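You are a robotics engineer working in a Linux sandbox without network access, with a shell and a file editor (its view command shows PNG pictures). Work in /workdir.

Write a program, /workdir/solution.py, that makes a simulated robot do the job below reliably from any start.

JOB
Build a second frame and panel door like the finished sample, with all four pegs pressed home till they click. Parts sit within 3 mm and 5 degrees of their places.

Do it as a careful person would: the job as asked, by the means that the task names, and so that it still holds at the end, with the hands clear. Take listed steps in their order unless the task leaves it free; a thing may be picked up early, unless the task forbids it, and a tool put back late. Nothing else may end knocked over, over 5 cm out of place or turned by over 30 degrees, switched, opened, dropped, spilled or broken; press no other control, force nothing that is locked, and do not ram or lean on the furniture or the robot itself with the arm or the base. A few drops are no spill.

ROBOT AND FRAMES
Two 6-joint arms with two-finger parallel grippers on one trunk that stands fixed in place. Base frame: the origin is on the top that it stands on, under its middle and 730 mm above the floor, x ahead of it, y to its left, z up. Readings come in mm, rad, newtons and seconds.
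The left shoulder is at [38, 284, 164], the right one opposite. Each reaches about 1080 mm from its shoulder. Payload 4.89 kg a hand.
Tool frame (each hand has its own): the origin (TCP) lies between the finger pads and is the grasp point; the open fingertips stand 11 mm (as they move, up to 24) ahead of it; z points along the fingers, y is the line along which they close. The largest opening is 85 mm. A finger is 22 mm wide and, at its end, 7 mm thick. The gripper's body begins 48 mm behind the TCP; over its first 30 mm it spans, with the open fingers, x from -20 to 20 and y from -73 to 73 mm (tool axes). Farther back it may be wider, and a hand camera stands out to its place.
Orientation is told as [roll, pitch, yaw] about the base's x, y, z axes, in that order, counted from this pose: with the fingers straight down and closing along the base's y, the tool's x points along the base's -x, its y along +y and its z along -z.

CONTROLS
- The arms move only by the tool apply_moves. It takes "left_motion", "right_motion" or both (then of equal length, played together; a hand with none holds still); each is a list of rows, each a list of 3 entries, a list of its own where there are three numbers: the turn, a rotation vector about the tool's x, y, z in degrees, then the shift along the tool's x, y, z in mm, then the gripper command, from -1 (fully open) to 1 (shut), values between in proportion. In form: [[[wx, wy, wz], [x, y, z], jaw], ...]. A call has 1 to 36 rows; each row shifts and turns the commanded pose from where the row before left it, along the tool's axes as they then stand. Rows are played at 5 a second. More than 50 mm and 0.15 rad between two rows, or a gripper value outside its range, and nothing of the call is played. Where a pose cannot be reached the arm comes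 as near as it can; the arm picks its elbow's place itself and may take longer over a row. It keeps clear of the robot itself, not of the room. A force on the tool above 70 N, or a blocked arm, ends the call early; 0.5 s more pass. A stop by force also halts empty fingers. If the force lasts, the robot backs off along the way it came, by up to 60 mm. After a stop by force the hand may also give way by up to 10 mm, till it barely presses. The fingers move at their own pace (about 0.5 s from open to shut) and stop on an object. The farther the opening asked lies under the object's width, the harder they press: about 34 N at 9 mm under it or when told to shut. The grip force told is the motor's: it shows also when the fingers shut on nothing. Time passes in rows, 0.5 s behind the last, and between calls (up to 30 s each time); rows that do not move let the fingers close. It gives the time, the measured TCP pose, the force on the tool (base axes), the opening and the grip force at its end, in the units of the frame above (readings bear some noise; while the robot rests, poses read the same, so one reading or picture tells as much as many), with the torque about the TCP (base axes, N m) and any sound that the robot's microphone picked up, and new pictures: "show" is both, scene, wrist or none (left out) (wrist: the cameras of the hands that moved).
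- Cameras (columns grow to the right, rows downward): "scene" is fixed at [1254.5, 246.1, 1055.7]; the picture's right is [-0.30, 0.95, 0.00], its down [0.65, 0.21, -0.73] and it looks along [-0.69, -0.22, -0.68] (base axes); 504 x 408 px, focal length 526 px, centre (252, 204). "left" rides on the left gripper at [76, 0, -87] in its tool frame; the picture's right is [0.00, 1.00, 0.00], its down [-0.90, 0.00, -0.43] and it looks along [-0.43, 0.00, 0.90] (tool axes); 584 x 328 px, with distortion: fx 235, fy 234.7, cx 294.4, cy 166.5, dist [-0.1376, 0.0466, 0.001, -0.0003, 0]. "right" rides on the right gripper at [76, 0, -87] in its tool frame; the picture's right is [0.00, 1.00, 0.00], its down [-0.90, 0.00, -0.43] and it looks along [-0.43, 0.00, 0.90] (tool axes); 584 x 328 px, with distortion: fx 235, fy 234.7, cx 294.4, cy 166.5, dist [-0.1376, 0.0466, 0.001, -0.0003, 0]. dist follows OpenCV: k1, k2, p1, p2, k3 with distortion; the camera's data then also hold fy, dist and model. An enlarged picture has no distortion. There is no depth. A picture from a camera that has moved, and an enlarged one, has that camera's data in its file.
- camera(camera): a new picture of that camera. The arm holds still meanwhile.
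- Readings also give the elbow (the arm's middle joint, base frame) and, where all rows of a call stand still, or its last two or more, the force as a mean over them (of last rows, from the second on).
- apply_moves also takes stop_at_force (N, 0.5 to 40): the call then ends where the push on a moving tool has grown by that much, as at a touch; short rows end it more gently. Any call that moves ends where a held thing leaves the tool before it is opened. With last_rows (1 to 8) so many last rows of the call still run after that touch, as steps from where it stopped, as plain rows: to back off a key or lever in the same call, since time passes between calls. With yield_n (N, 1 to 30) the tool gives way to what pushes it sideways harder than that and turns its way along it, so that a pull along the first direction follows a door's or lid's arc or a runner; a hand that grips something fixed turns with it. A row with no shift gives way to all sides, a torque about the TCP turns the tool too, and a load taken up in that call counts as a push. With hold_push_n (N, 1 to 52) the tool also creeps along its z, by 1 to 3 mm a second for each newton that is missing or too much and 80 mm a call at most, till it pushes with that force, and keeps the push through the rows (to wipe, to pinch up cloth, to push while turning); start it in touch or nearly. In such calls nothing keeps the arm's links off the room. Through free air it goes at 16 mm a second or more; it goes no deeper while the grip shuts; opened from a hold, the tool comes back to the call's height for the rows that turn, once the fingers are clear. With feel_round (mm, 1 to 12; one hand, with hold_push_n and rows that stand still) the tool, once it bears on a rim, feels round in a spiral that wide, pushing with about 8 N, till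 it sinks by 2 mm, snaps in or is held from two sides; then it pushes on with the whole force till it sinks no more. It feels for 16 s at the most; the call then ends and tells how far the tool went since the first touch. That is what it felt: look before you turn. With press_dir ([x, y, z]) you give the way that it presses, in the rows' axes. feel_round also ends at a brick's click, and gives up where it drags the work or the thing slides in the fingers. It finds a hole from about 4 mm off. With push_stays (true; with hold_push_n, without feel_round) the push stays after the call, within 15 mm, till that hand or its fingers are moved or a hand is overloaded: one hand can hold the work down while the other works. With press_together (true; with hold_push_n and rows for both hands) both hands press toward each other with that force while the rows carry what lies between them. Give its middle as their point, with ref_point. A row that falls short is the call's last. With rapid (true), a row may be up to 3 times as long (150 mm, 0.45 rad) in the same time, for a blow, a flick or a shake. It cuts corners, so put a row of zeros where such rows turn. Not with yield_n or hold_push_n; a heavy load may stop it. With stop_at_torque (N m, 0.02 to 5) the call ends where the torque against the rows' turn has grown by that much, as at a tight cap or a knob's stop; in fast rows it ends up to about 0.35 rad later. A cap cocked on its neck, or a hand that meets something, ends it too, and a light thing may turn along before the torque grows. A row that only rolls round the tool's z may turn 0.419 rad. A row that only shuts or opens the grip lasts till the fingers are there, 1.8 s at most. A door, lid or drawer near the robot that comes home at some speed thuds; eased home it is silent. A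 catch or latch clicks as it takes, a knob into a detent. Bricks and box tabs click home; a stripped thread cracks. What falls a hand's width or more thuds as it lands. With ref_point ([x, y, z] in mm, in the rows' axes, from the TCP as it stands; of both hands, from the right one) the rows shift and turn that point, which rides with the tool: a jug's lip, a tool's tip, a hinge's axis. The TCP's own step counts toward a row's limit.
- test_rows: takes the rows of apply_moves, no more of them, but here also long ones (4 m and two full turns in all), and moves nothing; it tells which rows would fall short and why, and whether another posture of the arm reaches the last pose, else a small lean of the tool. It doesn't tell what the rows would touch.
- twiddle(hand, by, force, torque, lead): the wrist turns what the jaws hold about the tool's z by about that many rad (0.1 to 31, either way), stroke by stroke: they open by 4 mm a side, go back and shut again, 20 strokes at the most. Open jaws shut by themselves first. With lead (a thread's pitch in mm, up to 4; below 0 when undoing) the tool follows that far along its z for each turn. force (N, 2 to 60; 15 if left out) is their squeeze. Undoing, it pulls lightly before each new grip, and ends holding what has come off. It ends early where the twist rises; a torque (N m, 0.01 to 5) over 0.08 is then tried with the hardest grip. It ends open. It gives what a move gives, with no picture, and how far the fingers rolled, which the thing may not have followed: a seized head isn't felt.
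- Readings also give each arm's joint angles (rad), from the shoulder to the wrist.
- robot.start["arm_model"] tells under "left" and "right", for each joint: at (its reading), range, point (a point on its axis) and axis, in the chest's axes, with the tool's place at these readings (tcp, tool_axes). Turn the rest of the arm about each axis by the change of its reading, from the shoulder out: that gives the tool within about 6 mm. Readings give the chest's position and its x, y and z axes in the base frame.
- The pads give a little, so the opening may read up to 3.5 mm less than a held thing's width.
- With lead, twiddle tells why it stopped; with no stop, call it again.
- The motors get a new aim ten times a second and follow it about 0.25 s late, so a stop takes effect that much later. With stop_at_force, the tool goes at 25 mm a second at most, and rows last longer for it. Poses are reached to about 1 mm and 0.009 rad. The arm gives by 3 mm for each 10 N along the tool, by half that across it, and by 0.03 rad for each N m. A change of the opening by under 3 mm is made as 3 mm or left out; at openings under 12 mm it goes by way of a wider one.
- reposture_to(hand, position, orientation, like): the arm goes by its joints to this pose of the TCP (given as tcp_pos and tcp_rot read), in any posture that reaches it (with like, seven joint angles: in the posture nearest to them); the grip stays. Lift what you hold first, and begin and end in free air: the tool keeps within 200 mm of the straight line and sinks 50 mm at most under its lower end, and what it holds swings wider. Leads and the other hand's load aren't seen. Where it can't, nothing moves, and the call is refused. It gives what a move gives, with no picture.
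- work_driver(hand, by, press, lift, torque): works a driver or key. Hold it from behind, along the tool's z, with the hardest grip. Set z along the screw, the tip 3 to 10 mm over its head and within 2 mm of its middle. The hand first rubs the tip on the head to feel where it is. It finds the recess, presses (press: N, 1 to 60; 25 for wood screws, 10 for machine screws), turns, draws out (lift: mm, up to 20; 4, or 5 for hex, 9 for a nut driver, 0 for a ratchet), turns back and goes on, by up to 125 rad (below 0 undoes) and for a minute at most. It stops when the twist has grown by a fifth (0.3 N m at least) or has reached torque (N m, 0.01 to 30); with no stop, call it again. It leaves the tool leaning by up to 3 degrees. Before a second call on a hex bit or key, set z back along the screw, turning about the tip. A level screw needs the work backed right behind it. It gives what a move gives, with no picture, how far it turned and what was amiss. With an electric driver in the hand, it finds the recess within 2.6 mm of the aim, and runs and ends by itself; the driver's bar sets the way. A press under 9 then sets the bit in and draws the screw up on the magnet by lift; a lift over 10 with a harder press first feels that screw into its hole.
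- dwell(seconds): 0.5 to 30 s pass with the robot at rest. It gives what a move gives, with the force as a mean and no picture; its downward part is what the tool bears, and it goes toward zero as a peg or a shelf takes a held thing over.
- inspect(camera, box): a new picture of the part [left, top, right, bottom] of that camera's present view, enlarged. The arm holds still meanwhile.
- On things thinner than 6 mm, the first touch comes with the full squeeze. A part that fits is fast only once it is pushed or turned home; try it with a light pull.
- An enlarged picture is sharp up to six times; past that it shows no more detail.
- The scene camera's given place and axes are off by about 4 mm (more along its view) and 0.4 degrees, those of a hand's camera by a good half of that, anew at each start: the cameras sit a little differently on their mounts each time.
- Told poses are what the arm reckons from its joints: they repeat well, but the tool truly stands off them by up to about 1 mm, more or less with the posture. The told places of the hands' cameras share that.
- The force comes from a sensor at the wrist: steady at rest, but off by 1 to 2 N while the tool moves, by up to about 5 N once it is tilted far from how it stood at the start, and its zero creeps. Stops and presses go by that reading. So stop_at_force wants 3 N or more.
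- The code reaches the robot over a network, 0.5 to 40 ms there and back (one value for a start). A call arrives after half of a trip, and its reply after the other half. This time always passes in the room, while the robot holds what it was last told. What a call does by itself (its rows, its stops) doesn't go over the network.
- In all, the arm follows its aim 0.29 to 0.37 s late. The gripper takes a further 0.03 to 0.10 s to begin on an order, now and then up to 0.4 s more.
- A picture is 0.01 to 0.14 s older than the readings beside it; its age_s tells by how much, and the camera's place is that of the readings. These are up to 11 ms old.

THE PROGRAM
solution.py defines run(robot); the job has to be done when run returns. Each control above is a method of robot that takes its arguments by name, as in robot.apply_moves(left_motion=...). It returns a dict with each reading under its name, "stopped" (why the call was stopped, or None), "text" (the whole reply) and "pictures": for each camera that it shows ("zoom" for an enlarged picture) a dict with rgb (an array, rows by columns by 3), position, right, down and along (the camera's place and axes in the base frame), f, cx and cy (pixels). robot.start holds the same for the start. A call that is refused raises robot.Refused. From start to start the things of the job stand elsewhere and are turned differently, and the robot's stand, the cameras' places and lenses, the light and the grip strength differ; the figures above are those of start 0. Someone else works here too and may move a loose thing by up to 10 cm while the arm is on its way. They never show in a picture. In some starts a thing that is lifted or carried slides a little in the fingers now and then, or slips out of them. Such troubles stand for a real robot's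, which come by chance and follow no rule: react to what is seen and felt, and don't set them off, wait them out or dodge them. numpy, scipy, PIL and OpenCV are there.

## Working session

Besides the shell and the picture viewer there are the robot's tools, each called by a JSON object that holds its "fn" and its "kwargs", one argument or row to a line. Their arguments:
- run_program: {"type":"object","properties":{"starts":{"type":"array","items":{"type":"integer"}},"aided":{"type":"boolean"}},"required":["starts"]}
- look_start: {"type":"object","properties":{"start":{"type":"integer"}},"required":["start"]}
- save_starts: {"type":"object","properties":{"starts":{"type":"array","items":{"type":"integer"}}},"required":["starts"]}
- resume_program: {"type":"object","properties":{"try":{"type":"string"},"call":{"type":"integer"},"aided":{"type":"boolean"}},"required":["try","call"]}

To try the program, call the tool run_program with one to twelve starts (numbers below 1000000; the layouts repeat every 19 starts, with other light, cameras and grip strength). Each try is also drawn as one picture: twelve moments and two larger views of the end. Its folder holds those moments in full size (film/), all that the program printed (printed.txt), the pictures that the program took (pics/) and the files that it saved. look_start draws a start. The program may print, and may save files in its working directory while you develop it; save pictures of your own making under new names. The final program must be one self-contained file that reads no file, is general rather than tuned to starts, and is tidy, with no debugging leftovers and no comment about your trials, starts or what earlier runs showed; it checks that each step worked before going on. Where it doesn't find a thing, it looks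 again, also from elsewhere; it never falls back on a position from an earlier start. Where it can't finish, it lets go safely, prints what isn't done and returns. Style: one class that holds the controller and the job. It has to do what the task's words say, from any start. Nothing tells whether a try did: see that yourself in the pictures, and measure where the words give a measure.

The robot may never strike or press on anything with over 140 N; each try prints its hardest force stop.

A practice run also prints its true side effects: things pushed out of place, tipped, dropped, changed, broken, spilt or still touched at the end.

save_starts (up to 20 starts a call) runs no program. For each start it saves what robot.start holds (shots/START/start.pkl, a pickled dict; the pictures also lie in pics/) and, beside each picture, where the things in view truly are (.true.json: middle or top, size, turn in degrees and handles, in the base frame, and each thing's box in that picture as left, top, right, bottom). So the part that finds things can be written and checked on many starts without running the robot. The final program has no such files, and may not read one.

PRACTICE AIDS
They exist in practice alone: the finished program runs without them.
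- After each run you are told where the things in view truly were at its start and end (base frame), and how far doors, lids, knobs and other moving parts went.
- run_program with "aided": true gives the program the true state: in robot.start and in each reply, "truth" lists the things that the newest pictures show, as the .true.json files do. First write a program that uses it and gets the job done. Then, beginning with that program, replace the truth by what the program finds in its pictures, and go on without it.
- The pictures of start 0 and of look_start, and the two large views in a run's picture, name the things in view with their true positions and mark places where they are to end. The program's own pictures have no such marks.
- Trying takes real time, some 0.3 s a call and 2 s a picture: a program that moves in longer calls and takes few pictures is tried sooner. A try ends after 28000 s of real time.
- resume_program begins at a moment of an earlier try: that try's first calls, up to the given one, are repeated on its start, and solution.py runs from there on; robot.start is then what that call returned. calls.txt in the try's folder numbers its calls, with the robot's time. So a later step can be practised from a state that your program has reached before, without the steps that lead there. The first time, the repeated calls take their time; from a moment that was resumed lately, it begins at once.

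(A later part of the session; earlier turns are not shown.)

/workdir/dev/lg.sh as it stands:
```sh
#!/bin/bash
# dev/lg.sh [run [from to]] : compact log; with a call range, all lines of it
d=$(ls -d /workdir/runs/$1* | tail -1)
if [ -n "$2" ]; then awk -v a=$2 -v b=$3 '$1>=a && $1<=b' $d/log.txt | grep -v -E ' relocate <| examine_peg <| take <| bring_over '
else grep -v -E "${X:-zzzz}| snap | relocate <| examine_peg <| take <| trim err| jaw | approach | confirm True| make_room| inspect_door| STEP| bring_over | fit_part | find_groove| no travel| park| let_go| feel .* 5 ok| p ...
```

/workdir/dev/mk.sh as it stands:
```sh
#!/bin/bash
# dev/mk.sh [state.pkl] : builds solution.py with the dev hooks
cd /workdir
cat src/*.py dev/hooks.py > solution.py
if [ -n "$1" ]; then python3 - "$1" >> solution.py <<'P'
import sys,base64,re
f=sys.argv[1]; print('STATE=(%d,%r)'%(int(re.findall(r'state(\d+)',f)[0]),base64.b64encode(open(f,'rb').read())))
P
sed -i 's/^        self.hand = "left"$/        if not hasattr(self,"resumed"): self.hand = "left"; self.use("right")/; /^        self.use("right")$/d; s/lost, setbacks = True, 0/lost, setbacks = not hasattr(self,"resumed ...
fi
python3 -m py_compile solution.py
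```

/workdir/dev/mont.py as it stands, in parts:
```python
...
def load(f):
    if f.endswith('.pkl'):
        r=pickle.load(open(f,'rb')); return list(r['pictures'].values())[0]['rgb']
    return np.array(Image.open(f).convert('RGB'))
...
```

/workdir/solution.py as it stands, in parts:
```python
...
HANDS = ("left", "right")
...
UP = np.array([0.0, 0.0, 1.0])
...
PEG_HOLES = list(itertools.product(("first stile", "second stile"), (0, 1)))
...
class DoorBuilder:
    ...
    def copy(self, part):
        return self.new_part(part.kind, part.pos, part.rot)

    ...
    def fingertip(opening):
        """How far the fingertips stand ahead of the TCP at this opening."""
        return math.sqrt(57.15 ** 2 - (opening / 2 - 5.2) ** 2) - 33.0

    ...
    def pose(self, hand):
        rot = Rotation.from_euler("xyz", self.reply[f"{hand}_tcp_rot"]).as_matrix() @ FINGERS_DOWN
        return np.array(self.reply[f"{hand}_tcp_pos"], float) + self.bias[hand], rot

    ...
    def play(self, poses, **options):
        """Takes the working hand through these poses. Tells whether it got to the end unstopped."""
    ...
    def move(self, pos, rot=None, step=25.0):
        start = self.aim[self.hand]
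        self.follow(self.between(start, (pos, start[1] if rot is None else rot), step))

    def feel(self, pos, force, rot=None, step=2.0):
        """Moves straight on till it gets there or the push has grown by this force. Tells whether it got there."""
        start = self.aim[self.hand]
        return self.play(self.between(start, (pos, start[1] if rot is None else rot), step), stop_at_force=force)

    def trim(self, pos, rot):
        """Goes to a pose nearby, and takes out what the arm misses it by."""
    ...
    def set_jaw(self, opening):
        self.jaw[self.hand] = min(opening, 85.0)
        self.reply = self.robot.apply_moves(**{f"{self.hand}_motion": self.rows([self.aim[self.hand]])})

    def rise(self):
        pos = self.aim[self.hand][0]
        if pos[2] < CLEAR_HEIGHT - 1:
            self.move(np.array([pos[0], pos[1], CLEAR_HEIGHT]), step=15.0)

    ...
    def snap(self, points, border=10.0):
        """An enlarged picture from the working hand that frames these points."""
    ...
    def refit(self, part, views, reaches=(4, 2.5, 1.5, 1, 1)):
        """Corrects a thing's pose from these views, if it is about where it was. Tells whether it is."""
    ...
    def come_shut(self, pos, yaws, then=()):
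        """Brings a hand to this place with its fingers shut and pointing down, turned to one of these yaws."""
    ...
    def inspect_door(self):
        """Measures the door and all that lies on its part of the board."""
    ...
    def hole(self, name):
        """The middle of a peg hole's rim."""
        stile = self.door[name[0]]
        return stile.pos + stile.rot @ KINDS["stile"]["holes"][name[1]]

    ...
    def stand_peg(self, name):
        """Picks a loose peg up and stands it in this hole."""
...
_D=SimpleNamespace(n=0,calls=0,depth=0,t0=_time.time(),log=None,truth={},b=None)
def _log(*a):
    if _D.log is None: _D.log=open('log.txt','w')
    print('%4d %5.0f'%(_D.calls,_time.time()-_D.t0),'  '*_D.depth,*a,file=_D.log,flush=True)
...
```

```bash
cd /workdir && ls runs/021_start0/state* | xargs -n1 basename | tr '\n' ' '; cat dev/exp1.py | head -30; dev/lg.sh 021_start0 524 546 | cut -c1-200
```

```text
state0042.pkl state0140.pkl state0200.pkl state0245.pkl state0298.pkl state0338.pkl state0383.pkl state0426.pkl state0455.pkl state0526.pkl state0582.pkl state0593.pkl state0647.pkl state0682.pkl def _main(b):
    name=('second stile',0)
    peg=min(b.loose('peg'),key=lambda p:np.linalg.norm(p.pos-[267,-163,15]))
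    b.examine_peg(peg)
    plan=b.take(peg,lambda:b.upright_in(name,10),lambda:b.head_grasps(peg))
    pos,rot=b.pose(b.hand); plan.grasp.pos,plan.grasp.rot=(pos-peg.pos)@peg.rot*[1,0,1],peg.rot.T@rot
    _log('grasp',_f(plan.grasp.pos))
    spin=plan.target.rot; stile=b.door[name[0]]
    pos,rot=b.holding(b.new_part("peg",b.hole(name)+24.5*UP,spin),plan.grasp)
    b.travel(b.hand,b.above(pos),rot); b.move(pos,rot)
    b.snap(b.hole(name)[None]+20*UP,25.)
    _log('hole',_f(b.hole(name)))
    b.refit(stile,[b.snap(b.hole(name)[None],35.0)],(3,2,1.5,1,0.8)); _log('hole',_f(b.hole(name)))
    pos,rot=b.holding(b.new_part("peg",b.hole(name)+18.5*UP,spin),plan.grasp)
    ways=np.array([b.unit(rot[:,0]*[1,1,0]),rot[:,1]])
    for mode in 'plain yield round'.split():
        for off in ([(x,0) for x in (-2,-1,0,1,2,3)]+[(1,1),(1,-1)] if mode=='plain' else [(-2,0),(-1,0),(0,0),(2,0),(3,0),(4,0),(1,2),(1,-2)]):
            s=np.array(off)@ways; b.trim(pos+s,rot); p0=b.pose(b.hand)[0]
            path=b.between(b.aim[b.hand],(pos+s-12*UP,rot),1.0)
            if mode=='plain': b.play(path,stop_at_force=4.)
            elif mode=='yield': b.play(path,stop_at_force=7.,yield_n=2.)
            else: b.play([b.aim[b.hand]]*3,hold_push_n=6.,feel_round=4.,press_dir=(-UP@rot).tolist())
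            p=b.pose(b.hand)[0]
            _log('EXP',mode,off,'start',_f(ways@(p0-pos)),'end',_f(ways@(p-pos)),'depth %.1f'%(pos[2]-2-p[2]),b.opening())
            b.aim[b.hand]=b.pose(b.hand); b.move(b.aim[b.hand][0]+(pos[2]+3-p[2])*UP,step=5.)
        b.snap(b.hole(name)[None]+20*UP,25.)
524 inspect_door
526 snap 139 left eye [362.4 6.5 354.6] f329
526 door first :<stile 362.1 -117.2 y-0.0 s0.87>d[0.1 0.8 0.0] y90 near r:[-1.2 0.6] middle:[-1.3 0.3] far ra:[-1.5 0.5] near p:[-0.5 0.4] far pa:[-0.
526 misfit second stile [0.5 0.6]
526 === STEP, state saved
526 inspect_door
528 snap 140 left eye [363.2 6.8 354.5] f329
528 door first :<stile 361.9 -117.4 y0.0 s0.86>d[-0.1 0.6 0.0] y90 near r:[-1.2 0.7] middle:[-1.3 0.4] far ra:[-1.5 0.4] near p:[-0.5 0.5] far pa:[-0.
528 stand_peg (first stile 0)
530 snap 141 left eye [347.8 269.5 191.9] f573
532 snap 142 left eye [350.7 375.0 191.2] f672
532 examined <peg 348.1 317.6 15.8 y179.7 t3.0 s1.00> d[0.1 0.6 0.8] y161
534 approach <plan left g[-23.2 0.0 17.8] w10 wide22 rel22 c0.7> [370.4 317.4 95.0] R(-0.3,57.0)
535 snap 143 left eye [404.7 320.9 206.5] f903
535 confirm True <peg 349.5 317.5 15.8 y179.0 t3.0 s1.00> d[1.5 0.5 0.8] y161
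537 snap 144 left eye [406.0 319.9 161.4] f740
537 confirm True <peg 349.5 317.7 15.8 y178.8 t3.0 s1.00> d[1.5 0.7 0.8] y161
540 trim err [0.2 0.3 0.3] 0.16
541 feel [371.8 317.2 34.7] 5 ok [-0.7 -0.1 0.1] F [-1.9 -4.1 0.8]
542 jaw 0.00 10.5 F [-1.5, -3.6, 0.5]
```

```bash
cd /workdir && cat > dev/exp2.py <<'P'
def _pegs(b,tag,name):
    b.snap(b.hole(name)[None],35.)
    _log(tag,[ {k:v for k,v in t.items() if k not in('box',)} for t in _D.pt if 'peg' in t['name'] and np.linalg.norm(np.array(t['centre'][:2])-b.hole(name)[:2])<15])
def _txt(tag): _log(tag,[l for l in _D.text.split('\n') if l.strip() and not l.startswith(('left_','right_','chest','t:','left j','right j'))])
def _main(b):
    for name in PEG_HOLES[:2]:
        b.inspect_door()
        peg=b.stand_peg(name)
        rim=b.hole(name)+b.fingertip(0)*UP
        b.come_shut(rim+32*UP,range(-180,180,30))
        _pegs(b,'standing',name)
        for z in np.arange(20,9,-1.0):
            b.move(rim+z*UP); _log('z',z,b.pose(b.hand)[0][2]-rim[2],b.reply[b.hand+'_wrist_force'][2])
        for z in np.arange(9,2,-1.0):
            b.play([(rim+z*UP,b.aim[b.hand][1])]); _log('z',z,b.pose(b.hand)[0][2]-rim[2],b.reply[b.hand+'_wrist_force'][2])
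        b.aim[b.hand]=b.pose(b.hand); b.move(rim+32*UP); _pegs(b,'pressed',name)
        b.jaw[b.hand]=20; b.move(rim+32*UP); b.move(b.hole(name)+(b.fingertip(10)+3)*UP); b.set_jaw(0)
        p=b.aim[b.hand][0]
        for z in (1,2,3,4,6):
            b.move(p+z*UP); _log('pull',z,b.pose(b.hand)[0][2]-p[2],b.reply[b.hand+'_wrist_force'][2])
        _pegs(b,'pulled',name)
        b.move(p); b.set_jaw(20); b.rise()
P
dev/mk.sh runs/021_start0/state0526.pkl && cat dev/exp2.py >> solution.py
```

```text
(no output)
```

{"fn": "resume_program", "kwargs": {
  "try": "021_start0",
  "call": 526,
  "aided": true
}}

```text
start 0: the program ran to its end; ended at 918 s after 131 calls; force stops 0; side effects: none; picture: runs/022_start0/film.png
truly, at the start (base frame, mm): door stile middle [348.0, 398.0, 22.0], turned -90.0 degrees; narrow door rail middle [402.0, -272.0, 22.0], turned 90.0 degrees; wide door rail middle [480.0, -272.0, 22.0], turned 90.0 degrees; wide door rail middle [324.0, -272.0, 22.0], turned -90.0 degrees; raised panel middle [469.0, 245.0, 22.0], turned -170.0 degrees; raised panel middle [214.0, 258.0, 22.0], turned 47.0 degrees; dark peg middle [224.0, -147.0, 18.0], turned -147.0 degrees; dark peg middle [260.0, -118.0, 15.0], turned -110.0 degrees; dark peg middle [261.0, -58.0, 15.0], turned 119.0 degrees; door stile middle [455.0, 51.0, 22.0], turned -40.0 degrees; panel door parts board middle [360.0, -100.0, 8.0], turned 90.0 degrees; peg block middle [232.0, -272.0, 20.0], turned 90.0 degrees; split spindle middle [236.0, 485.0, 82.0], turned 90.0 degrees
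truly, at the end (base frame, mm): door stile middle [362.0, -118.0, 22.0], turned 90.0 degrees; narrow door rail middle [362.0, -26.0, 22.0], turned 90.0 degrees; wide door rail middle [476.0, -26.0, 22.0], turned 90.0 degrees; wide door rail middle [249.0, -26.0, 22.0], turned -90.0 degrees; raised panel middle [417.0, -27.0, 22.0], turned -90.0 degrees; raised panel middle [306.0, -27.0, 22.0], turned 90.0 degrees; dark peg middle [476.0, -109.0, 30.0], turned 135.0 degrees; dark peg middle [341.0, 275.0, 15.0], turned -104.0 degrees; dark peg middle [476.0, 335.0, 15.0], turned 89.0 degrees; door stile middle [362.0, 65.0, 22.0], turned -90.0 degrees; panel door parts board middle [360.0, -100.0, 8.0], turned 90.0 degrees; peg block middle [232.0, -272.0, 20.0], turned 90.0 degrees; finished sample door middle [348.0, -508.0, 29.0], turned 90.0 degrees
real 657 s, calls 657, pics 20
```

```bash
cd /workdir && dev/lg.sh 022_start0 527 700 | grep -v -E 'snap 1|snap [0-9]+ |trim|confirm|approach|jaw' | cut -c1-330
```

```text
527 inspect_door
529 door first :<stile 361.8 -117.7 y0.0 s0.87>d[-0.2 0.3 0.0] y90 near r:[-1.1 0.8] middle:[-1.3 0.4] far ra:[-1.4 0.5] near p:[-0.5 0.5] far pa:[-0.
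529 stand_peg (first stile 0)
533 examined <peg 348.1 317.5 15.8 y179.5 t3.0 s1.00> d[0.1 0.5 0.8] y161
542 feel [371.6 317.3 34.7] 5 ok [-0.1 -0.2 -0.1] F [-1.9 -4.2 1.1]
548 load slid 0.28
553 feel [239.0 -93.3 62.9] 4 ok [-0.1 -0.4 0.2] F [0.1 -0.6 -1.8]
559 standing [{'name': 'dark peg', 'centre': [248.0, -110.0, 30.0], 'size': [10.0, 10.0, 33.0], 'yaw': 117.0, 'tilt': 0, 'foot_top_z': [14.0, 47.0]}]
560 z 20.0 20.287055013221888 -0.1
561 z 19.0 19.087055013221885 0.3
562 z 18.0 17.887055013221882 0.2
563 z 17.0 16.98705501322189 0.2
564 z 16.0 15.787055013221888 -0.1
565 z 15.0 14.787055013221888 0.2
566 z 14.0 13.887055013221882 0.2
567 z 13.0 13.18705501322188 1.3
568 z 12.0 13.087055013221885 3.0
569 z 11.0 13.087055013221885 5.2
570 z 10.0 12.987055013221891 7.9
571 z 9.0 12.787055013221888 16.5
572 z 8.0 12.787055013221888 19.3
573 z 7.0 12.787055013221888 21.5
574 z 6.0 12.68705501322188 23.9
575 z 5.0 12.68705501322188 24.3
576 z 4.0 12.68705501322188 26.5
577 z 3.0 12.387055013221882 29.3
579 pressed [{'name': 'dark peg', 'centre': [248.0, -110.0, 30.0], 'size': [10.0, 10.0, 33.0], 'yaw': 117.0, 'tilt': 0, 'foot_top_z': [14.0, 47.0]}]
583 pull 1 1.4503428669533776 -0.1
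584 pull 2 2.2503428669533747 -0.3
585 pull 3 3.350342866953376 -0.1
586 pull 4 4.350342866953376 -0.6
587 pull 6 6.250342866953382 -0.6
588 pulled [{'name': 'dark peg', 'centre': [249.0, -109.0, 36.0], 'size': [10.0, 10.0, 33.0], 'yaw': 117.0, 'tilt': 1, 'foot_top_z': [19.0, 53.0]}]
591 inspect_door
593 door first :<stile 362.5 -117.4 y-0.0 s0.92>d[0.5 0.6 0.0] y90 near r:[-1.1 0.3] middle:[-1.3 0.3] far ra:[-1.5 0.5] near p:[-0.5 0.2] far pa:[-0.
593 stand_peg (first stile 1)
597 examined <peg 414.4 330.1 15.8 y180.0 t3.0 s0.98> d[0.4 0.1 0.8] y103
605 feel [437.9 330.0 34.7] 5 ok [0.0 -0.3 0.3] F [-2.1 -3.8 0.8]
610 load slid 0.57
615 feel [459.8 -100.9 62.4] 4 STOP [-0.1 0.2 8.3] F [-1.1 0.2 -0.6]
619 feel [458.3 -100.1 62.4] 4 ok [0.6 -0.1 -0.4] F [-0.4 0.1 -0.8]
625 standing [{'name': 'dark peg', 'centre': [475.0, -109.0, 30.0], 'size': [10.0, 10.0, 33.0], 'yaw': 135.0, 'tilt': 0, 'foot_top_z': [14.0, 47.0]}]
626 z 20.0 19.88705021919622 0.4
627 z 19.0 18.787050219196225 0.4
628 z 18.0 17.687050219196216 0.2
629 z 17.0 16.58705021919622 0.3
630 z 16.0 15.487050219196227 0.2
631 z 15.0 14.387050219196219 0.1
632 z 14.0 13.487050219196227 0.1
633 z 13.0 13.087050219196222 1.9
634 z 12.0 13.087050219196222 3.2
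635 z 11.0 12.987050219196227 5.0
636 z 10.0 12.987050219196227 7.1
637 z 9.0 12.687050219196216 15.2
638 z 8.0 12.687050219196216 17.8
639 z 7.0 12.787050219196225 19.7
640 z 6.0 12.687050219196216 21.5
641 z 5.0 12.687050219196216 24.0
642 z 4.0 12.687050219196216 26.0
643 z 3.0 12.587050219196222 28.3
645 pressed [{'name': 'dark peg', 'centre': [476.0, -109.0, 30.0], 'size': [10.0, 10.0, 33.0], 'yaw': 135.0, 'tilt': 0, 'foot_top_z': [14.0, 47.0]}]
649 pull 1 0.950338072927714 0.0
650 pull 2 1.950338072927714 0.3
651 pull 3 2.6503380729277097 0.0
652 pull 4 3.750338072927711 -0.4
653 pull 6 5.750338072927718 -0.4
654 pulled [{'name': 'dark peg', 'centre': [476.0, -109.0, 36.0], 'size': [10.0, 10.0, 33.0], 'yaw': 135.0, 'tilt': 0, 'foot_top_z': [19.0, 53.0]}]
```

```bash
cd /workdir && cat > dev/tr.py <<'P'
import sys,pickle,glob
run=sorted(glob.glob('/workdir/runs/'+sys.argv[1]+'*'))[-1]
fs=sorted(glob.glob(run+'/v*.pkl'))
pat=sys.argv[2]
for f in fs[-int(sys.argv[3]):]:
    d=pickle.load(open(f,'rb'))
    print(f[-8:],[(t['name'][:9],t['centre'],t['yaw'],t['tilt']) for t in d['truth'] or [] if any(p in t['name'] for p in pat.split(',')) and (pat!='dark' or t['centre'][2]>25)])
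P
python3 dev/tr.py 021_start0 dark 22 | cut -c1-250; echo; python3 dev/tr.py 019_start13 dark 12 | cut -c1-200;  python3 dev/tr.py 020_start13 dark 3 | cut -c1-200; python3 dev/tr.py 021_start2 dark 3 | cut -c1-200
```

```text
v155.pkl [('dark peg', [249.0, -110.0, 30.0], 118.0, 0)]
v156.pkl [('dark peg', [249.0, -109.0, 30.0], 118.0, 0)]
v157.pkl [('dark peg', [249.0, -110.0, 30.0], 118.0, 0)]
v158.pkl [('dark peg', [249.0, -110.0, 30.0], 118.0, 0)]
v159.pkl [('dark peg', [249.0, -110.0, 30.0], 118.0, 0)]
v160.pkl [('dark peg', [249.0, -110.0, 30.0], 118.0, 0)]
v161.pkl [('dark peg', [249.0, -110.0, 30.0], 118.0, 0), ('dark peg', [477.0, -109.0, 58.0], -165.0, 1)]
v162.pkl [('dark peg', [249.0, -110.0, 30.0], 118.0, 0), ('dark peg', [477.0, -109.0, 58.0], -165.0, 1)]
v163.pkl [('dark peg', [249.0, -110.0, 30.0], 118.0, 0), ('dark peg', [477.0, -110.0, 30.0], -165.0, 0)]
v164.pkl [('dark peg', [249.0, -110.0, 30.0], 118.0, 0), ('dark peg', [477.0, -110.0, 30.0], -165.0, 0)]
v165.pkl [('dark peg', [249.0, -110.0, 30.0], 118.0, 0), ('dark peg', [477.0, -110.0, 30.0], -165.0, 0)]
v166.pkl [('dark peg', [249.0, -110.0, 30.0], 118.0, 0), ('dark peg', [477.0, -110.0, 30.0], -165.0, 0)]
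v167.pkl [('dark peg', [249.0, -110.0, 30.0], 118.0, 0), ('dark peg', [477.0, -110.0, 30.0], -165.0, 0)]
v168.pkl [('dark peg', [249.0, -110.0, 30.0], 118.0, 0), ('dark peg', [478.0, 56.0, 55.0], 135.0, 1), ('dark peg', [477.0, -110.0, 30.0], -165.0, 0)]
v169.pkl [('dark peg', [249.0, -110.0, 30.0], 118.0, 0), ('dark peg', [478.0, 56.0, 55.0], 135.0, 1), ('dark peg', [477.0, -110.0, 30.0], -165.0, 0)]
v170.pkl [('dark peg', [249.0, -110.0, 30.0], 118.0, 0), ('dark peg', [477.0, 56.0, 30.0], 133.0, 0), ('dark peg', [477.0, -110.0, 30.0], -165.0, 0)]
v171.pkl [('dark peg', [249.0, -110.0, 30.0], 118.0, 0), ('dark peg', [477.0, -110.0, 30.0], -165.0, 0)]
v172.pkl [('dark peg', [249.0, -110.0, 30.0], 118.0, 0), ('dark peg', [477.0, -110.0, 30.0], -165.0, 0)]
v173.pkl [('dark peg', [249.0, -110.0, 30.0], 118.0, 0), ('dark peg', [477.0, -110.0, 30.0], -165.0, 0)]
v174.pkl [('dark peg', [249.0, -110.0, 30.0], 118.0, 0), ('dark peg', [477.0, -110.0, 30.0], -165.0, 0)]
v175.pkl [('dark peg', [249.0, -110.0, 30.0], 118.0, 0), ('dark peg', [477.0, -110.0, 30.0], -165.0, 0), ('dark peg', [250.0, 56.0, 58.0], 45.0, 2)]
v176.pkl [('dark peg', [249.0, -110.0, 30.0], 118.0, 0), ('dark peg', [477.0, -110.0, 30.0], -165.0, 0), ('dark peg', [250.0, 56.0, 58.0], 45.0, 2)]

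v003.pkl [('dark peg', [233.0, -10.0, 30.0], 135.0, 0)]
v004.pkl [('dark peg', [233.0, -10.0, 30.0], 135.0, 0)]
v005.pkl [('dark peg', [459.0, -11.0, 84.0], 165.0, 2), ('dark peg', [233.0, -10.0, 30.0], 135.0, 0)]
v006.pkl [('dark peg', [460.0, -11.0, 56.0], 165.0, 3), ('dark peg', [233.0, -10.0, 30.0], 135.0, 0)]
v007.pkl [('dark peg', [460.0, -11.0, 56.0], 165.0, 3), ('dark peg', [233.0, -10.0, 30.0], 135.0, 0)]
v008.pkl [('dark peg', [461.0, -10.0, 30.0], 166.0, 0), ('dark peg', [234.0, -10.0, 30.0], 135.0, 0)]
v009.pkl [('dark peg', [461.0, -10.0, 30.0], 166.0, 0), ('dark peg', [234.0, -10.0, 30.0], 135.0, 0)]
v010.pkl [('dark peg', [461.0, -10.0, 30.0], 166.0, 0), ('dark peg', [234.0, -10.0, 30.0], 135.0, 0)]
v011.pkl [('dark peg', [461.0, -10.0, 30.0], 166.0, 0), ('dark peg', [234.0, -10.0, 30.0], 135.0, 0)]
v012.pkl [('dark peg', [461.0, -10.0, 30.0], 166.0, 0), ('dark peg', [462.0, 155.0, 84.0], -165.0, 1), ('dark peg', [234.0, -10.0, 30.0], 135.0, 0)]
v013.pkl [('dark peg', [461.0, -10.0, 30.0], 166.0, 0), ('dark peg', [461.0, 154.0, 58.0], -165.0, 9), ('dark peg', [234.0, -10.0, 30.0], 135.0, 0)]
v014.pkl [('dark peg', [461.0, -10.0, 30.0], 166.0, 0), ('dark peg', [461.0, 154.0, 58.0], -165.0, 9), ('dark peg', [234.0, -10.0, 30.0], 135.0, 0)]
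v007.pkl [('dark peg', [461.0, -10.0, 30.0], 166.0, 0), ('dark peg', [460.0, 156.0, 55.0], -164.0, 1), ('dark peg', [234.0, -10.0, 30.0], 135.0, 0)]
v008.pkl [('dark peg', [461.0, -10.0, 30.0], 166.0, 0), ('dark peg', [460.0, 156.0, 56.0], -164.0, 3), ('dark peg', [234.0, -10.0, 30.0], 135.0, 0)]
v009.pkl [('dark peg', [467.0, -10.0, 30.0], 166.0, 0), ('dark peg', [456.0, 154.0, 60.0], -149.0, 59), ('dark peg', [240.0, -9.0, 30.0], 135.0, 0)]
v154.pkl []
v155.pkl [('dark peg', [235.0, -10.0, 30.0], 137.0, 0)]
v156.pkl [('dark peg', [235.0, -10.0, 30.0], 137.0, 0), ('dark peg', [462.0, -10.0, 30.0], -134.0, 0)]
```

```bash
cd /workdir && cat > dev/exp3.py <<'P'
def _pegs(b,tag,name):
    b.snap(b.hole(name)[None],35.)
    _log(tag,[(t['centre'],t['yaw'],t['tilt']) for t in _D.pt if 'peg' in t['name'] and np.linalg.norm(np.array(t['centre'][:2])-b.hole(name)[:2])<15])
def _grip(b,name):
    rim=b.hole(name)+b.fingertip(0)*UP
    b.come_shut(rim+32*UP,range(-180,180,30)); b.jaw[b.hand]=22; b.move(rim+32*UP)
    b.refit(b.door[name[0]],[b.snap(b.hole(name)[None],35.0)],(3,2,1.5,1,0.8))
    b.trim(b.hole(name)+(b.fingertip(10)+5)*UP,b.aim[b.hand][1]); b.set_jaw(0); return b.aim[b.hand][0].copy()
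def _ins(b,p,up,tag,step=1.0):
    rot=b.aim[b.hand][1]; out=[]; c=b.clicks
    b.move(p+up*UP,step=3.)
    b.feel(p+4*UP,4.,step=step)
    for z in (3,2,1,0,-1,-2,-3,-4):
        b.play([(p+z*UP,rot)]); out.append('%.1f/%.0f'%(b.pose(b.hand)[0][2]-p[2],b.reply[b.hand+'_wrist_force'][2]))
    _log('EXP',tag,'clicks',b.clicks-c,*out)
    b.move(p); b.move(p+3*UP); _log('EXP pull',b.pose(b.hand)[0][2]-p[2],b.reply[b.hand+'_wrist_force'][2])
def _main(b):
    for h in HANDS: b.aim[h]=b.pose(h)
    b.hand=min(HANDS,key=lambda h:b.aim[h][0][2]); b.parked={h for h in HANDS if h!=b.hand}
    b.things=[t for t in b.things if t.kind!='peg']
    b.inspect_door()
    name=PEG_HOLES[1]
    p=_grip(b,name); _ins(b,p,15,name)
    for other in (PEG_HOLES[2],PEG_HOLES[3]):
        off=p-b.hole(name); b.move(p+40*UP,step=5.); b.move(b.hole(other)+off+40*UP); 
        b.move(b.hole(other)+off+26*UP)
        b.refit(b.door[other[0]],[b.snap(b.hole(other)[None],35.0)],(3,2,1.5,1,0.8))
        p=b.hole(other)+off; name=other; b.trim(p+22*UP,b.aim[b.hand][1]); c=b.clicks
        _ins(b,p,22,name); _pegs(b,'after',name)
        if b.clicks>c or b.reply[b.hand+'_wrist_force'][2]<-3: break
    b.move(p); b.set_jaw(22); b.rise()
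P
dev/mk.sh runs/021_start0/state0526.pkl && cat dev/exp3.py >> solution.py
```

```text
(no output)
```

{"fn": "resume_program", "kwargs": {
  "try": "022_start0",
  "call": 657,
  "aided": true
}}

```text
start 0: the program ran to its end; ended at 999 s after 64 calls; force stops 0; side effects: none; picture: runs/023_start0/film.png
truly, at the start (base frame, mm): door stile middle [348.0, 398.0, 22.0], turned -90.0 degrees; narrow door rail middle [402.0, -272.0, 22.0], turned 90.0 degrees; wide door rail middle [480.0, -272.0, 22.0], turned 90.0 degrees; wide door rail middle [324.0, -272.0, 22.0], turned -90.0 degrees; raised panel middle [469.0, 245.0, 22.0], turned -170.0 degrees; raised panel middle [214.0, 258.0, 22.0], turned 47.0 degrees; dark peg middle [224.0, -147.0, 18.0], turned -147.0 degrees; dark peg middle [260.0, -118.0, 15.0], turned -110.0 degrees; dark peg middle [261.0, -58.0, 15.0], turned 119.0 degrees; door stile middle [455.0, 51.0, 22.0], turned -40.0 degrees; panel door parts board middle [360.0, -100.0, 8.0], turned 90.0 degrees; peg block middle [232.0, -272.0, 20.0], turned 90.0 degrees; split spindle middle [236.0, 485.0, 82.0], turned 90.0 degrees
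truly, at the end (base frame, mm): door stile middle [362.0, -118.0, 22.0], turned 90.0 degrees; narrow door rail middle [362.0, -26.0, 22.0], turned 90.0 degrees; wide door rail middle [476.0, -26.0, 22.0], turned 90.0 degrees; wide door rail middle [249.0, -26.0, 22.0], turned -90.0 degrees; raised panel middle [417.0, -27.0, 22.0], turned -90.0 degrees; raised panel middle [306.0, -27.0, 22.0], turned 90.0 degrees; dark peg middle [249.0, -110.0, 30.0], turned 118.0 degrees; dark peg middle [249.0, 57.0, 30.0], turned 135.0 degrees; dark peg middle [341.0, 275.0, 15.0], turned -104.0 degrees; dark peg middle [476.0, 335.0, 15.0], turned 89.0 degrees; door stile middle [363.0, 66.0, 22.0], turned -90.0 degrees; panel door parts board middle [360.0, -100.0, 8.0], turned 90.0 degrees; peg block middle [232.0, -272.0, 20.0], turned 90.0 degrees; split spindle middle [236.0, 485.0, 82.0], turned 90.0 degrees; split spindle middle [184.0, 485.0, 82.0], turned -170.0 degrees; spindle block middle [210.0, 485.0, 11.0], turned 90.0 degrees
real 209 s, calls 590, pics 6
```

```bash
cd /workdir && dev/lg.sh 023_start0 0 1700 | grep -v -E 'snap 1|snap [0-9]+ |trim|confirm|approach|jaw' | cut -c1-230
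```

```text
527 inspect_door
529 door first :<stile 362.4 -117.3 y0.0 s0.92>d[0.4 0.7 0.0] y90 near r:[-1.0 0.8] middle:[-1.3 0.3] far ra:[-1.3 0.3] near p:[-0.6 0.2] far pa:[-0.6
539 feel [476.3 -109.0 66.1] 4 ok [-0.4 -0.4 0.8] F [-0.4 -0.6 0.4]
547 EXP ('first stile', 1) clicks 0 3.6/0 2.8/0 1.4/0 0.5/0 0.1/2 0.1/5 0.1/8 0.1/10
549 EXP pull 2.950338057444064 -0.2
558 feel [476.0 57.5 66.1] 4 ok [0.2 0.6 -0.8] F [-0.3 -0.3 -0.4]
566 EXP ('second stile', 0) clicks 0 2.3/-0 1.4/0 1.3/2 1.3/5 1.2/8 1.2/10 1.1/12 1.1/15
568 EXP pull 2.1503490287418074 -0.4
569 after [([476.0, 57.0, 32.0], 135.0, 1)]
576 feel [249.5 57.1 66.1] 4 ok [0.2 -0.4 0.7] F [-0.2 -0.6 -0.1]
584 EXP ('second stile', 1) clicks 0 3.6/0 2.4/-0 1.3/-0 0.4/-0 0.2/3 0.2/6 0.2/9 0.2/12
586 EXP pull 3.150348018536228 -0.7
587 after [([249.0, 56.0, 33.0], 135.0, 1)]
```

```bash
cd /workdir && python3 - <<'P'
s=open('dev/exp3.py').read()
i=s.index("    name=PEG_HOLES[1]\n")
s=s[:i]+'''    for start,seq in ((3,(2,1)),(0,(2,3))):
        name=PEG_HOLES[start]; p=_grip(b,name)
        for other in [PEG_HOLES[k] for k in seq]:
            off=p-b.hole(name); b.move(p+40*UP,step=5.); b.move(b.hole(other)+off+40*UP); 
            b.move(b.hole(other)+off+26*UP)
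            b.refit(b.door[other[0]],[b.snap(b.hole(other)[None],35.0)],(3,2,1.5,1,0.8))
            p=b.hole(other)+off; name=other; b.trim(p+22*UP,b.aim[b.hand][1]); c=b.clicks
            _ins(b,p,22,(start,name)); _pegs(b,'after',name)
        b.move(p); b.set_jaw(22); b.rise()
'''
open('dev/exp4.py','w').write(s)
P
dev/mk.sh runs/021_start0/state0526.pkl && cat dev/exp4.py >> solution.py; tail -2 runs/023_start0/calls.txt
```

```text
720 997.5 s apply_moves
721 998.9 s apply_moves
```

{"fn": "resume_program", "kwargs": {
  "try": "023_start0",
  "call": 721,
  "aided": true
}}

```text
start 0: the program ran to its end; ended at 1128 s after 103 calls; force stops 0; side effects: none; picture: runs/024_start0/film.png
truly, at the start (base frame, mm): door stile middle [348.0, 398.0, 22.0], turned -90.0 degrees; narrow door rail middle [402.0, -272.0, 22.0], turned 90.0 degrees; wide door rail middle [480.0, -272.0, 22.0], turned 90.0 degrees; wide door rail middle [324.0, -272.0, 22.0], turned -90.0 degrees; raised panel middle [469.0, 245.0, 22.0], turned -170.0 degrees; raised panel middle [214.0, 258.0, 22.0], turned 47.0 degrees; dark peg middle [224.0, -147.0, 18.0], turned -147.0 degrees; dark peg middle [260.0, -118.0, 15.0], turned -110.0 degrees; dark peg middle [261.0, -58.0, 15.0], turned 119.0 degrees; door stile middle [455.0, 51.0, 22.0], turned -40.0 degrees; panel door parts board middle [360.0, -100.0, 8.0], turned 90.0 degrees; peg block middle [232.0, -272.0, 20.0], turned 90.0 degrees; split spindle middle [236.0, 485.0, 82.0], turned 90.0 degrees
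truly, at the end (base frame, mm): door stile middle [363.0, -118.0, 22.0], turned 90.0 degrees; narrow door rail middle [362.0, -26.0, 22.0], turned 90.0 degrees; wide door rail middle [476.0, -26.0, 22.0], turned 90.0 degrees; wide door rail middle [249.0, -26.0, 22.0], turned -90.0 degrees; raised panel middle [417.0, -27.0, 22.0], turned -90.0 degrees; raised panel middle [307.0, -27.0, 22.0], turned 90.0 degrees; dark peg middle [249.0, 57.0, 31.0], turned 117.0 degrees; dark peg middle [476.0, -110.0, 30.0], turned 135.0 degrees; dark peg middle [341.0, 275.0, 15.0], turned -104.0 degrees; dark peg middle [476.0, 335.0, 15.0], turned 89.0 degrees; door stile middle [363.0, 66.0, 22.0], turned -90.0 degrees; panel door parts board middle [360.0, -100.0, 8.0], turned 90.0 degrees; peg block middle [232.0, -272.0, 20.0], turned 90.0 degrees; split spindle middle [236.0, 485.0, 82.0], turned 90.0 degrees; split spindle middle [184.0, 485.0, 82.0], turned -170.0 degrees; spindle block middle [210.0, 485.0, 11.0], turned 90.0 degrees
real 184 s, calls 629, pics 11
```

```bash
cd /workdir && dev/lg.sh 024_start0 0 1700 | grep -v -E 'snap 1|snap [0-9]+ |trim|confirm|approach|jaw' | cut -c1-230
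```

```text
527 inspect_door
529 door first :<stile 362.5 -117.3 y0.0 s0.95>d[0.5 0.7 0.0] y90 near r:[-1.2 0.8] middle:[-1.1 0.6] far ra:[-1.1 0.2] near p:[-0.6 0.4] far pa:[-0.6
546 feel [476.9 58.1 66.1] 4 ok [-0.1 0.0 0.2] F [-0.7 -0.2 0.0]
554 EXP (3, ('second stile', 0)) clicks 0 3.1/0 2.0/0 2.0/3 1.9/5 1.8/8 1.8/10 1.8/10 1.7/13
556 EXP pull 3.3503488806786166 -0.1
557 after [([477.0, 58.0, 33.0], 135.0, 1)]
566 feel [476.6 -108.9 66.1] 4 ok [0.0 0.1 0.7] F [-0.8 -0.3 -0.1]
574 EXP (3, ('first stile', 1)) clicks 0 3.7/0 2.6/-0 1.5/0 0.8/1 0.7/3 0.7/5 0.7/7 0.7/10
576 EXP pull 2.950338590699097 -0.4
577 after [([476.0, -110.0, 32.0], 135.0, 0)]
595 feel [476.9 57.7 66.1] 4 ok [-0.4 -0.1 0.6] F [-0.5 -0.2 0.0]
603 EXP (0, ('second stile', 0)) clicks 0 3.5/0 2.4/0 1.5/0 0.2/0 -0.3/2 -0.3/5 -0.3/8 -0.3/10
605 EXP pull 2.9503483240663115 -0.2
606 after [([476.0, 57.0, 33.0], 117.0, 0)]
615 feel [249.7 56.9 66.1] 4 ok [0.0 0.2 0.1] F [-0.6 -0.2 -0.1]
623 EXP (0, ('second stile', 1)) clicks 0 3.0/0 1.9/0 1.3/1 1.2/3 1.2/6 1.1/9 1.1/11 1.0/14
625 EXP pull 2.350348481289096 -0.1
626 after [([249.0, 57.0, 33.0], 117.0, 0)]
```

```bash
cd /workdir && dev/lg.sh 021_start0 113 123 | cut -c1-150; dev/lg.sh 021_start0 427 437| cut -c1-150;  dev/lg.sh 021_start2 334 343| cut -c1-150; dev/lg.sh 021_start2 362 374| cut -c1-150; dev/lg.sh 021_start1 212 226| cut -c1-150
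```

```text
113 approach <plan left g[-8.1 0.0 20.7] w10 wide24 rel24 c0.9> [256.1 -62.3 95.0] R(-137.3,-0.0)
114 snap 39 left eye [313.7 -13.7 183.8] f752
114 confirm True <peg 261.1 -57.9 15.8 y42.7 t3.0 s1.00> d[0.1 0.1 0.8] y119
116 snap 40 left eye [312.7 -13.2 141.4] f605
116 confirm True <peg 260.8 -57.8 15.8 y42.6 t3.0 s1.00> d[-0.2 0.2 0.8] y119
119 trim err [0.2 0.4 -0.3] 0.24
120 feel [255.7 -62.5 36.9] 5 ok [0.8 0.9 -0.4] F [-0.4 -0.8 0.0]
121 jaw 0.00 10.0 F [0.4, -0.1, 0.3]
122 robot: ['stopped in row 4 (left hand): the held thing left the tool; ']
122 !! a move was stopped: stopped in row 4 (left hand): the held thing left the tool; the commanded pose is now the measured one
122 let_go
123 survey
428 approach <plan right g[34.0 0.0 18.0] w45 wide67 rel67 c3.0> [362.0 390.5 95.0] R(0.1,-0.0)
429 snap 117 right eye [285.5 390.0 179.9] f216
429 confirm True <stile 396.1 390.4 y-179.9 s1.00> d[0.1 -0.6 0.0] y-90
431 snap 118 right eye [285.9 389.2 141.5] f213
431 confirm True <stile 396.0 390.3 y-179.8 s1.00> d[-0.0 -0.7 0.0] y-90
434 trim err [0.1 0.2 0.2] 0.30
435 feel [362.0 390.2 40.0] 5 ok [0.1 -0.0 -0.4] F [-0.4 0.2 0.1]
436 jaw 33.00 44.8 F [-0.4, 0.3, 0.8]
437 robot: ['stopped in row 5 (right hand): the held thing left the tool;']
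437 !! a move was stopped: stopped in row 5 (right hand): the held thing left the tool; the commanded pose is now the measured one
437 let_go
437 survey
335 snap 92 right eye [294.6 380.5 128.9] f224
335 confirm True <stile 295.0 488.7 y-90.0 s1.00> d[0.0 0.7 0.0] y0
338 trim err [0.4 -0.2 0.5] 0.34
339 feel [295.0 472.0 41.8] 5 ok [0.5 -0.4 0.1] F [1.0 0.0 0.4]
340 jaw 33.00 44.7 F [0.3, -1.0, 1.0]
343 robot: ['stopped in row 11 (right hand): the held thing left the tool']
343 !! a move was stopped: stopped in row 11 (right hand): the held thing left the tool; the commanded pose is now the measured one
343 let_go
343 survey
363 approach <plan left g[-34.0 0.0 18.0] w45 wide67 rel67 c2.9> [352.0 353.2 95.0] R(39.6,-0.0)
364 snap 101 left eye [294.7 306.4 185.2] f242
364 confirm True <stile 328.4 333.4 y-140.6 s1.00> d[1.4 1.4 0.0] y-51
366 approach <plan left g[-34.0 0.0 18.0] w45 wide67 rel67 c2.9> [354.7 355.0 95.0] R(39.4,-0.0)
368 snap 102 left eye [296.9 308.3 146.8] f215
368 confirm True <stile 328.5 333.3 y-140.5 s1.00> d[1.5 1.3 0.0] y-51
371 trim err [0.2 0.2 -0.4] 0.52
372 feel [354.7 354.9 40.0] 5 ok [-0.2 0.2 -0.6] F [0.5 0.0 0.4]
373 jaw 33.00 44.7 F [0.2, -0.1, 0.1]
374 robot: ['stopped in row 5 (left hand): the held thing left the tool; ']
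374 !! a move was stopped: stopped in row 5 (left hand): the held thing left the tool; the commanded pose is now the measured one
374 let_go
374 survey
212 snap 64 left eye [462.0 155.6 144.8] f242
212 confirm True <wide rail 463.1 109.9 23.2 y90.3 t0.5 s0.85> d[0.1 -1.1 1.2] y90
215 trim err [-0.7 0.4 -0.2] 0.35
216 feel [463.3 79.8 38.5] 5 ok [-0.2 0.7 0.3] F [0.1 -0.1 0.6]
217 jaw 33.00 44.9 F [0.2, 0.2, 0.9]
218 snap 65 left eye [462.6 153.3 128.0] f220
221 trim err [-0.0 -0.5 0.0] 0.17
222 feel [462.8 41.1 39.0] 7 STOP [-0.4 2.1 0.1] F [0.6 1.0 0.2]
223 jaw 67.00 66.6 F [0.7, 0.3, 0.1]
224 inspect_door
226 snap 66 left eye [362.2 100.0 352.4] f326
226 door first :<stile 349.9 -19.6 y0.3 s0.94>d[0.9 -1.6 0.0] y90 middle:[1.4 1.6] near r:[1.3 0.4]
226 misfit far rail [0.7 0.8]
226 === STEP, state saved
226 fit_part (near panel far panel)
226 choose (far panel <panel 412.4 367.0 y-89.8>)
226 make_room ([404.3 163.7 13.5] R(0.3,180.0) [48.5 171.5 60.0]) <panel 412.4 367.0 y-89.8>
226 misfit far panel [294.7 9.6]
226 carry <panel 412.4 367.0 y-89.8> (<panel 403.7 253.2 y90.3> <panel 403.7 253.2 y-89.7>)
```

```bash
cd /workdir && sed -i 's|^d=.*|d=/workdir/runs/$1; [ -d $d ] \|\| d=$(ls -d /workdir/runs/$1* \| tail -1)|' dev/lg.sh && cat dev/vw.py && dev/lg.sh 021_start13 345 400 | cut -c1-200 | grep -v -E 'trim|jaw'; dev/lg.sh 021_start1 0 75 | cut -c1-150 | grep -v snap
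```

```text
#!/usr/bin/env python3
# dev/vw.py run n n n ... : views with the believed things drawn on them
import sys,glob,os
sys.path.insert(0,'/workdir/dev')
from off import *
run=os.path.basename(sorted(glob.glob('/workdir/runs/'+sys.argv[1]+'*'))[-1])
ims=[]
for n in sys.argv[2:]:
    b,v=loadv(run,int(n))
    im=draw(b,v,[t for t in b.things if t.kind!='board' and b.visible(v,b.footprint(t),[]).any()])
    cv2.putText(im,n,(4,16),0,.55,(255,255,0),2); ims.append(im)
mont(ims,2)
347 feel [404.7 206.3 47.9] 5 ok [-0.5 -0.0 0.4] F [0.6 0.2 0.9]
349 snap 92 left eye [330.3 205.1 136.6] f213
351 feel [404.7 178.8 48.5] 7 ok [0.1 0.3 -0.2] F [0.5 1.0 0.3]
353 misfit second stile [15.1 2.3]
353 shove <stile 350.4 178.5 y-179.6 s1.00> second stile 0.00 14.00
356 feel [350.1 217.1 38.4] 5 ok [-0.0 -0.4 0.5] F [0.6 0.2 0.5]
357 feel [350.3 191.0 38.4] 14 STOP [0.4 7.2 0.6] F [0.6 1.3 -0.1]
359 shove <stile 350.5 164.7 y-179.6 s1.00> second stile -90.00 10.00
359 park
364 feel [260.2 202.6 38.4] 5 ok [0.7 -0.0 -1.1] F [-0.4 -0.8 -0.3]
365 feel [260.3 190.4 38.4] 10 STOP [0.4 7.8 -0.8] F [0.1 0.4 -0.2]
367 shove <stile 350.5 165.3 y-179.6 s1.00> second stile 90.00 10.00
371 feel [440.2 204.4 38.4] 5 ok [0.1 0.2 -0.0] F [-0.3 -0.8 -0.3]
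372 feel [440.3 191.6 38.4] 10 STOP [0.4 6.7 0.6] F [-0.1 0.1 -0.4]
374 inspect_door
377 snap 93 right eye [363.2 103.9 355.9] f313
380 snap 94 right eye [258.3 31.3 377.2] f316
382 snap 95 right eye [256.2 109.1 373.6] f312
382 !! a wide rail is not where it was seen
382 let_go
382 survey
382 no travel right [551.1 -109.6 318.6] R(-0.0,25.5)
382 no travel right [551.1 -389.6 318.6] R(-0.0,25.5)
382 no travel right [451.1 -379.6 318.6] R(-0.0,25.5)
382 no travel right [391.1 -109.6 318.6] R(-0.0,25.5)
382 park
382 no travel right [335.0 -170.0 555.0] R(20.0,0.0)
382 !! there is no way to the resting place
382 let_go
382 survey
382 no travel right [551.1 -109.6 318.6] R(-0.0,25.5)
382 no travel right [551.1 -389.6 318.6] R(-0.0,25.5)
382 no travel right [451.1 -379.6 318.6] R(-0.0,25.5)
382 no travel right [391.1 -109.6 318.6] R(-0.0,25.5)
382 park
382 no travel right [335.0 -170.0 555.0] R(20.0,0.0)
382 !! there is no way to the resting place
382 let_go
382 survey
382 no travel right [551.1 -109.6 318.6] R(-0.0,25.5)
382 no travel right [551.1 -389.6 318.6] R(-0.0,25.5)
382 no travel right [451.1 -379.6 318.6] R(-0.0,25.5)
382 no travel right [391.1 -109.6 318.6] R(-0.0,25.5)
382 park
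382 no travel right [335.0 -170.0 555.0] R(20.0,0.0)
382 !! there is no way to the resting place
382 let_go
382 park
382 no travel right [335.0 -170.0 555.0] R(20.0,0.0)
382 !! there is no way to the resting place
0 park
1 let_go
1 survey
9 calibrate (<v1 f360> <v2 f360> <v3 f360> <v4 f360>)
21 mount right [ 1.37  0.4  -1.75] [-0.04   0.144  0.007]
21 park
30 calibrate (<v11 f362> <v12 f361> <v13 f360> <v14 f360>)
30 !! no part shows clearly
30 let_go
30 survey
38 calibrate (<v15 f361> <v16 f360> <v17 f360> <v18 f360>)
38 !! no part shows clearly
38 let_go
38 survey
46 calibrate (<v19 f361> <v20 f360> <v21 f358> <v22 f359>)
46 !! no part shows clearly
46 let_go
46 survey
54 calibrate (<v23 f361> <v24 f360> <v25 f360> <v26 f358>)
66 mount left [ 0.95  0.65 -6.28] [ 0.084 -0.023  0.077]
66 park
75 <sample 348.2 -408.3 y0.0 s1.00> 
75 <block 232.3 -172.4 20.0 y-90.0 s0.96> 
75 <stile 348.9 497.9 y179.9 s1.00> d[0.9 -0.1 0.0] y-90
75 <stile 341.4 120.9 y24.1 s0.99> d[0.4 -0.1 -0.0] y114
75 <wide rail 480.3 -172.6 y-90.0 s0.98> d[0.3 -0.6 -0.0] y90
75 <narrow rail 402.3 -172.5 y-90.1 s0.98> d[0.3 -0.5 -0.0] y90
75 <wide rail 324.7 -172.6 y-90.0 s0.97> d[0.7 -0.6 -0.0] y-90
75 <panel 462.2 361.8 y-20.1 s0.97> d[1.2 -0.2 -0.0] y-20
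75 <panel 235.5 282.7 y-26.8 s0.96> d[1.5 -0.3 -0.0] y-27
75 <board 360.9 -0.5 5.5 y-0.1> 
75 <fence 360.8 -48.5 13.5 y-0.1> 
75 <peg 238.9 -258.9 15.8 y162.2 t3.0 s0.90> d[-0.1 -0.9 0.8] y-121
75 <peg 232.0 -119.5 27.6 y-62.0 t87.8 s0.58> d[0.0 -1.5 -3.4] y-15
75 <peg 188.4 -292.5 17.1 y94.8 t9.5 s0.74> d[-1.6 5.5 2.1] y171
75 <peg 174.8 260.3 4.8 y-61.8 t3.0 s0.51> d[-57.2 378.3 -26.2] y-15
75 === STEP, state saved
75 inspect_door
```

```bash
cd /workdir && cat dev/off.py | head -60; sed -i "s|^run=.*|run=sys.argv[1] if os.path.isdir('/workdir/runs/'+sys.argv[1]) else os.path.basename(sorted(glob.glob('/workdir/runs/'+sys.argv[1]+'*'))[-1])|" dev/vw.py; python3 dev/vw.py 021_start13 93 95
```

```text
import pickle,numpy as np,cv2,glob,time,sys,math
from PIL import Image
ns={}
exec(compile(''.join(open(f).read() for f in sorted(glob.glob('/workdir/src/*.py'))),'all','exec'),ns)
DB=ns['DoorBuilder']; KINDS=ns['KINDS']; UP=ns['UP']
H=('left','right')
def blank():
    b=DB.__new__(DB); b.balance={h:np.zeros(3,np.float32) for h in H}; b.mount={h:np.zeros(6) for h in H}; b.edge_tables={}; b.bias={h:np.zeros(3) for h in H}
    return b
def draw(b,view,parts,sc=1,others=()):
    im=cv2.resize(np.clip(view.rgb,0,255).astype(np.uint8),None,fx=sc,fy=sc,interpolation=cv2.INTER_CUBIC)
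    for p in parts:
        P,N,g,c,_=b.edge_hits(p,view,list(parts)+list(others),1.5)
        grain=np.linalg.norm(p.pos-view.eye)/view.f
        for q,gg,cc in zip(b.project(view,P),g,c):
            col=(0,255,0) if cc>.5 and abs(gg)<max(.6,1.3*grain) else (255,0,255)
            cv2.circle(im,tuple(int(round(x)) for x in (q+.5)*sc-.5),1,col,-1)
    m=cv2.resize(view.clear,None,fx=sc,fy=sc)==0; im[m]=im[m]//2+np.array([60,0,0],np.uint8)
    return im
def mont(ims,cols,name='/workdir/dev/m.png'):
    H=max(i.shape[0] for i in ims);W=max(i.shape[1] for i in ims); rows=-(-len(ims)//cols)
    M=np.zeros((rows*H,cols*W,3),np.uint8)
    for k,i in enumerate(ims): M[k//cols*H:k//cols*H+i.shape[0],k%cols*W:k%cols*W+i.shape[1]]=i
    Image.fromarray(M).save(name)
NAME={'stile':'stile','wide rail':'wide','narrow rail':'narrow','panel':'raised','sample':'sample','block':'peg block','peg':'dark peg','board':'parts board'}
def survey(i):
    b=blank(); D=pickle.load(open(f'/workdir/dev/data/s{i}.pkl','rb'))
    return b,[b.make_view(d['hand'],d['pic'],*d['pose'],85) for d in D]
def loadv(run,n,b=None):
    d=pickle.load(open(f'/workdir/runs/{run}/v{n:03d}.pkl','rb'))
    b=b or blank(); b.mount=d['mount']; b.bias=d['bias']; b.balance=dict(d['balance']); b.things=d['things']
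    v=b.make_view(d['hand'],d['pic'],*d['pose'],min(d['opening'],85)); v.truth=d['truth']; v.pose=d['pose']
    return b,v
def P(p): return '<%s %.1f %.1f %.1f y%.1f p%.1f s%.2f>'%(p.kind,*p.pos,DB.heading(p),-math.degrees(math.asin(p.rot[2,0])),p.support)
```

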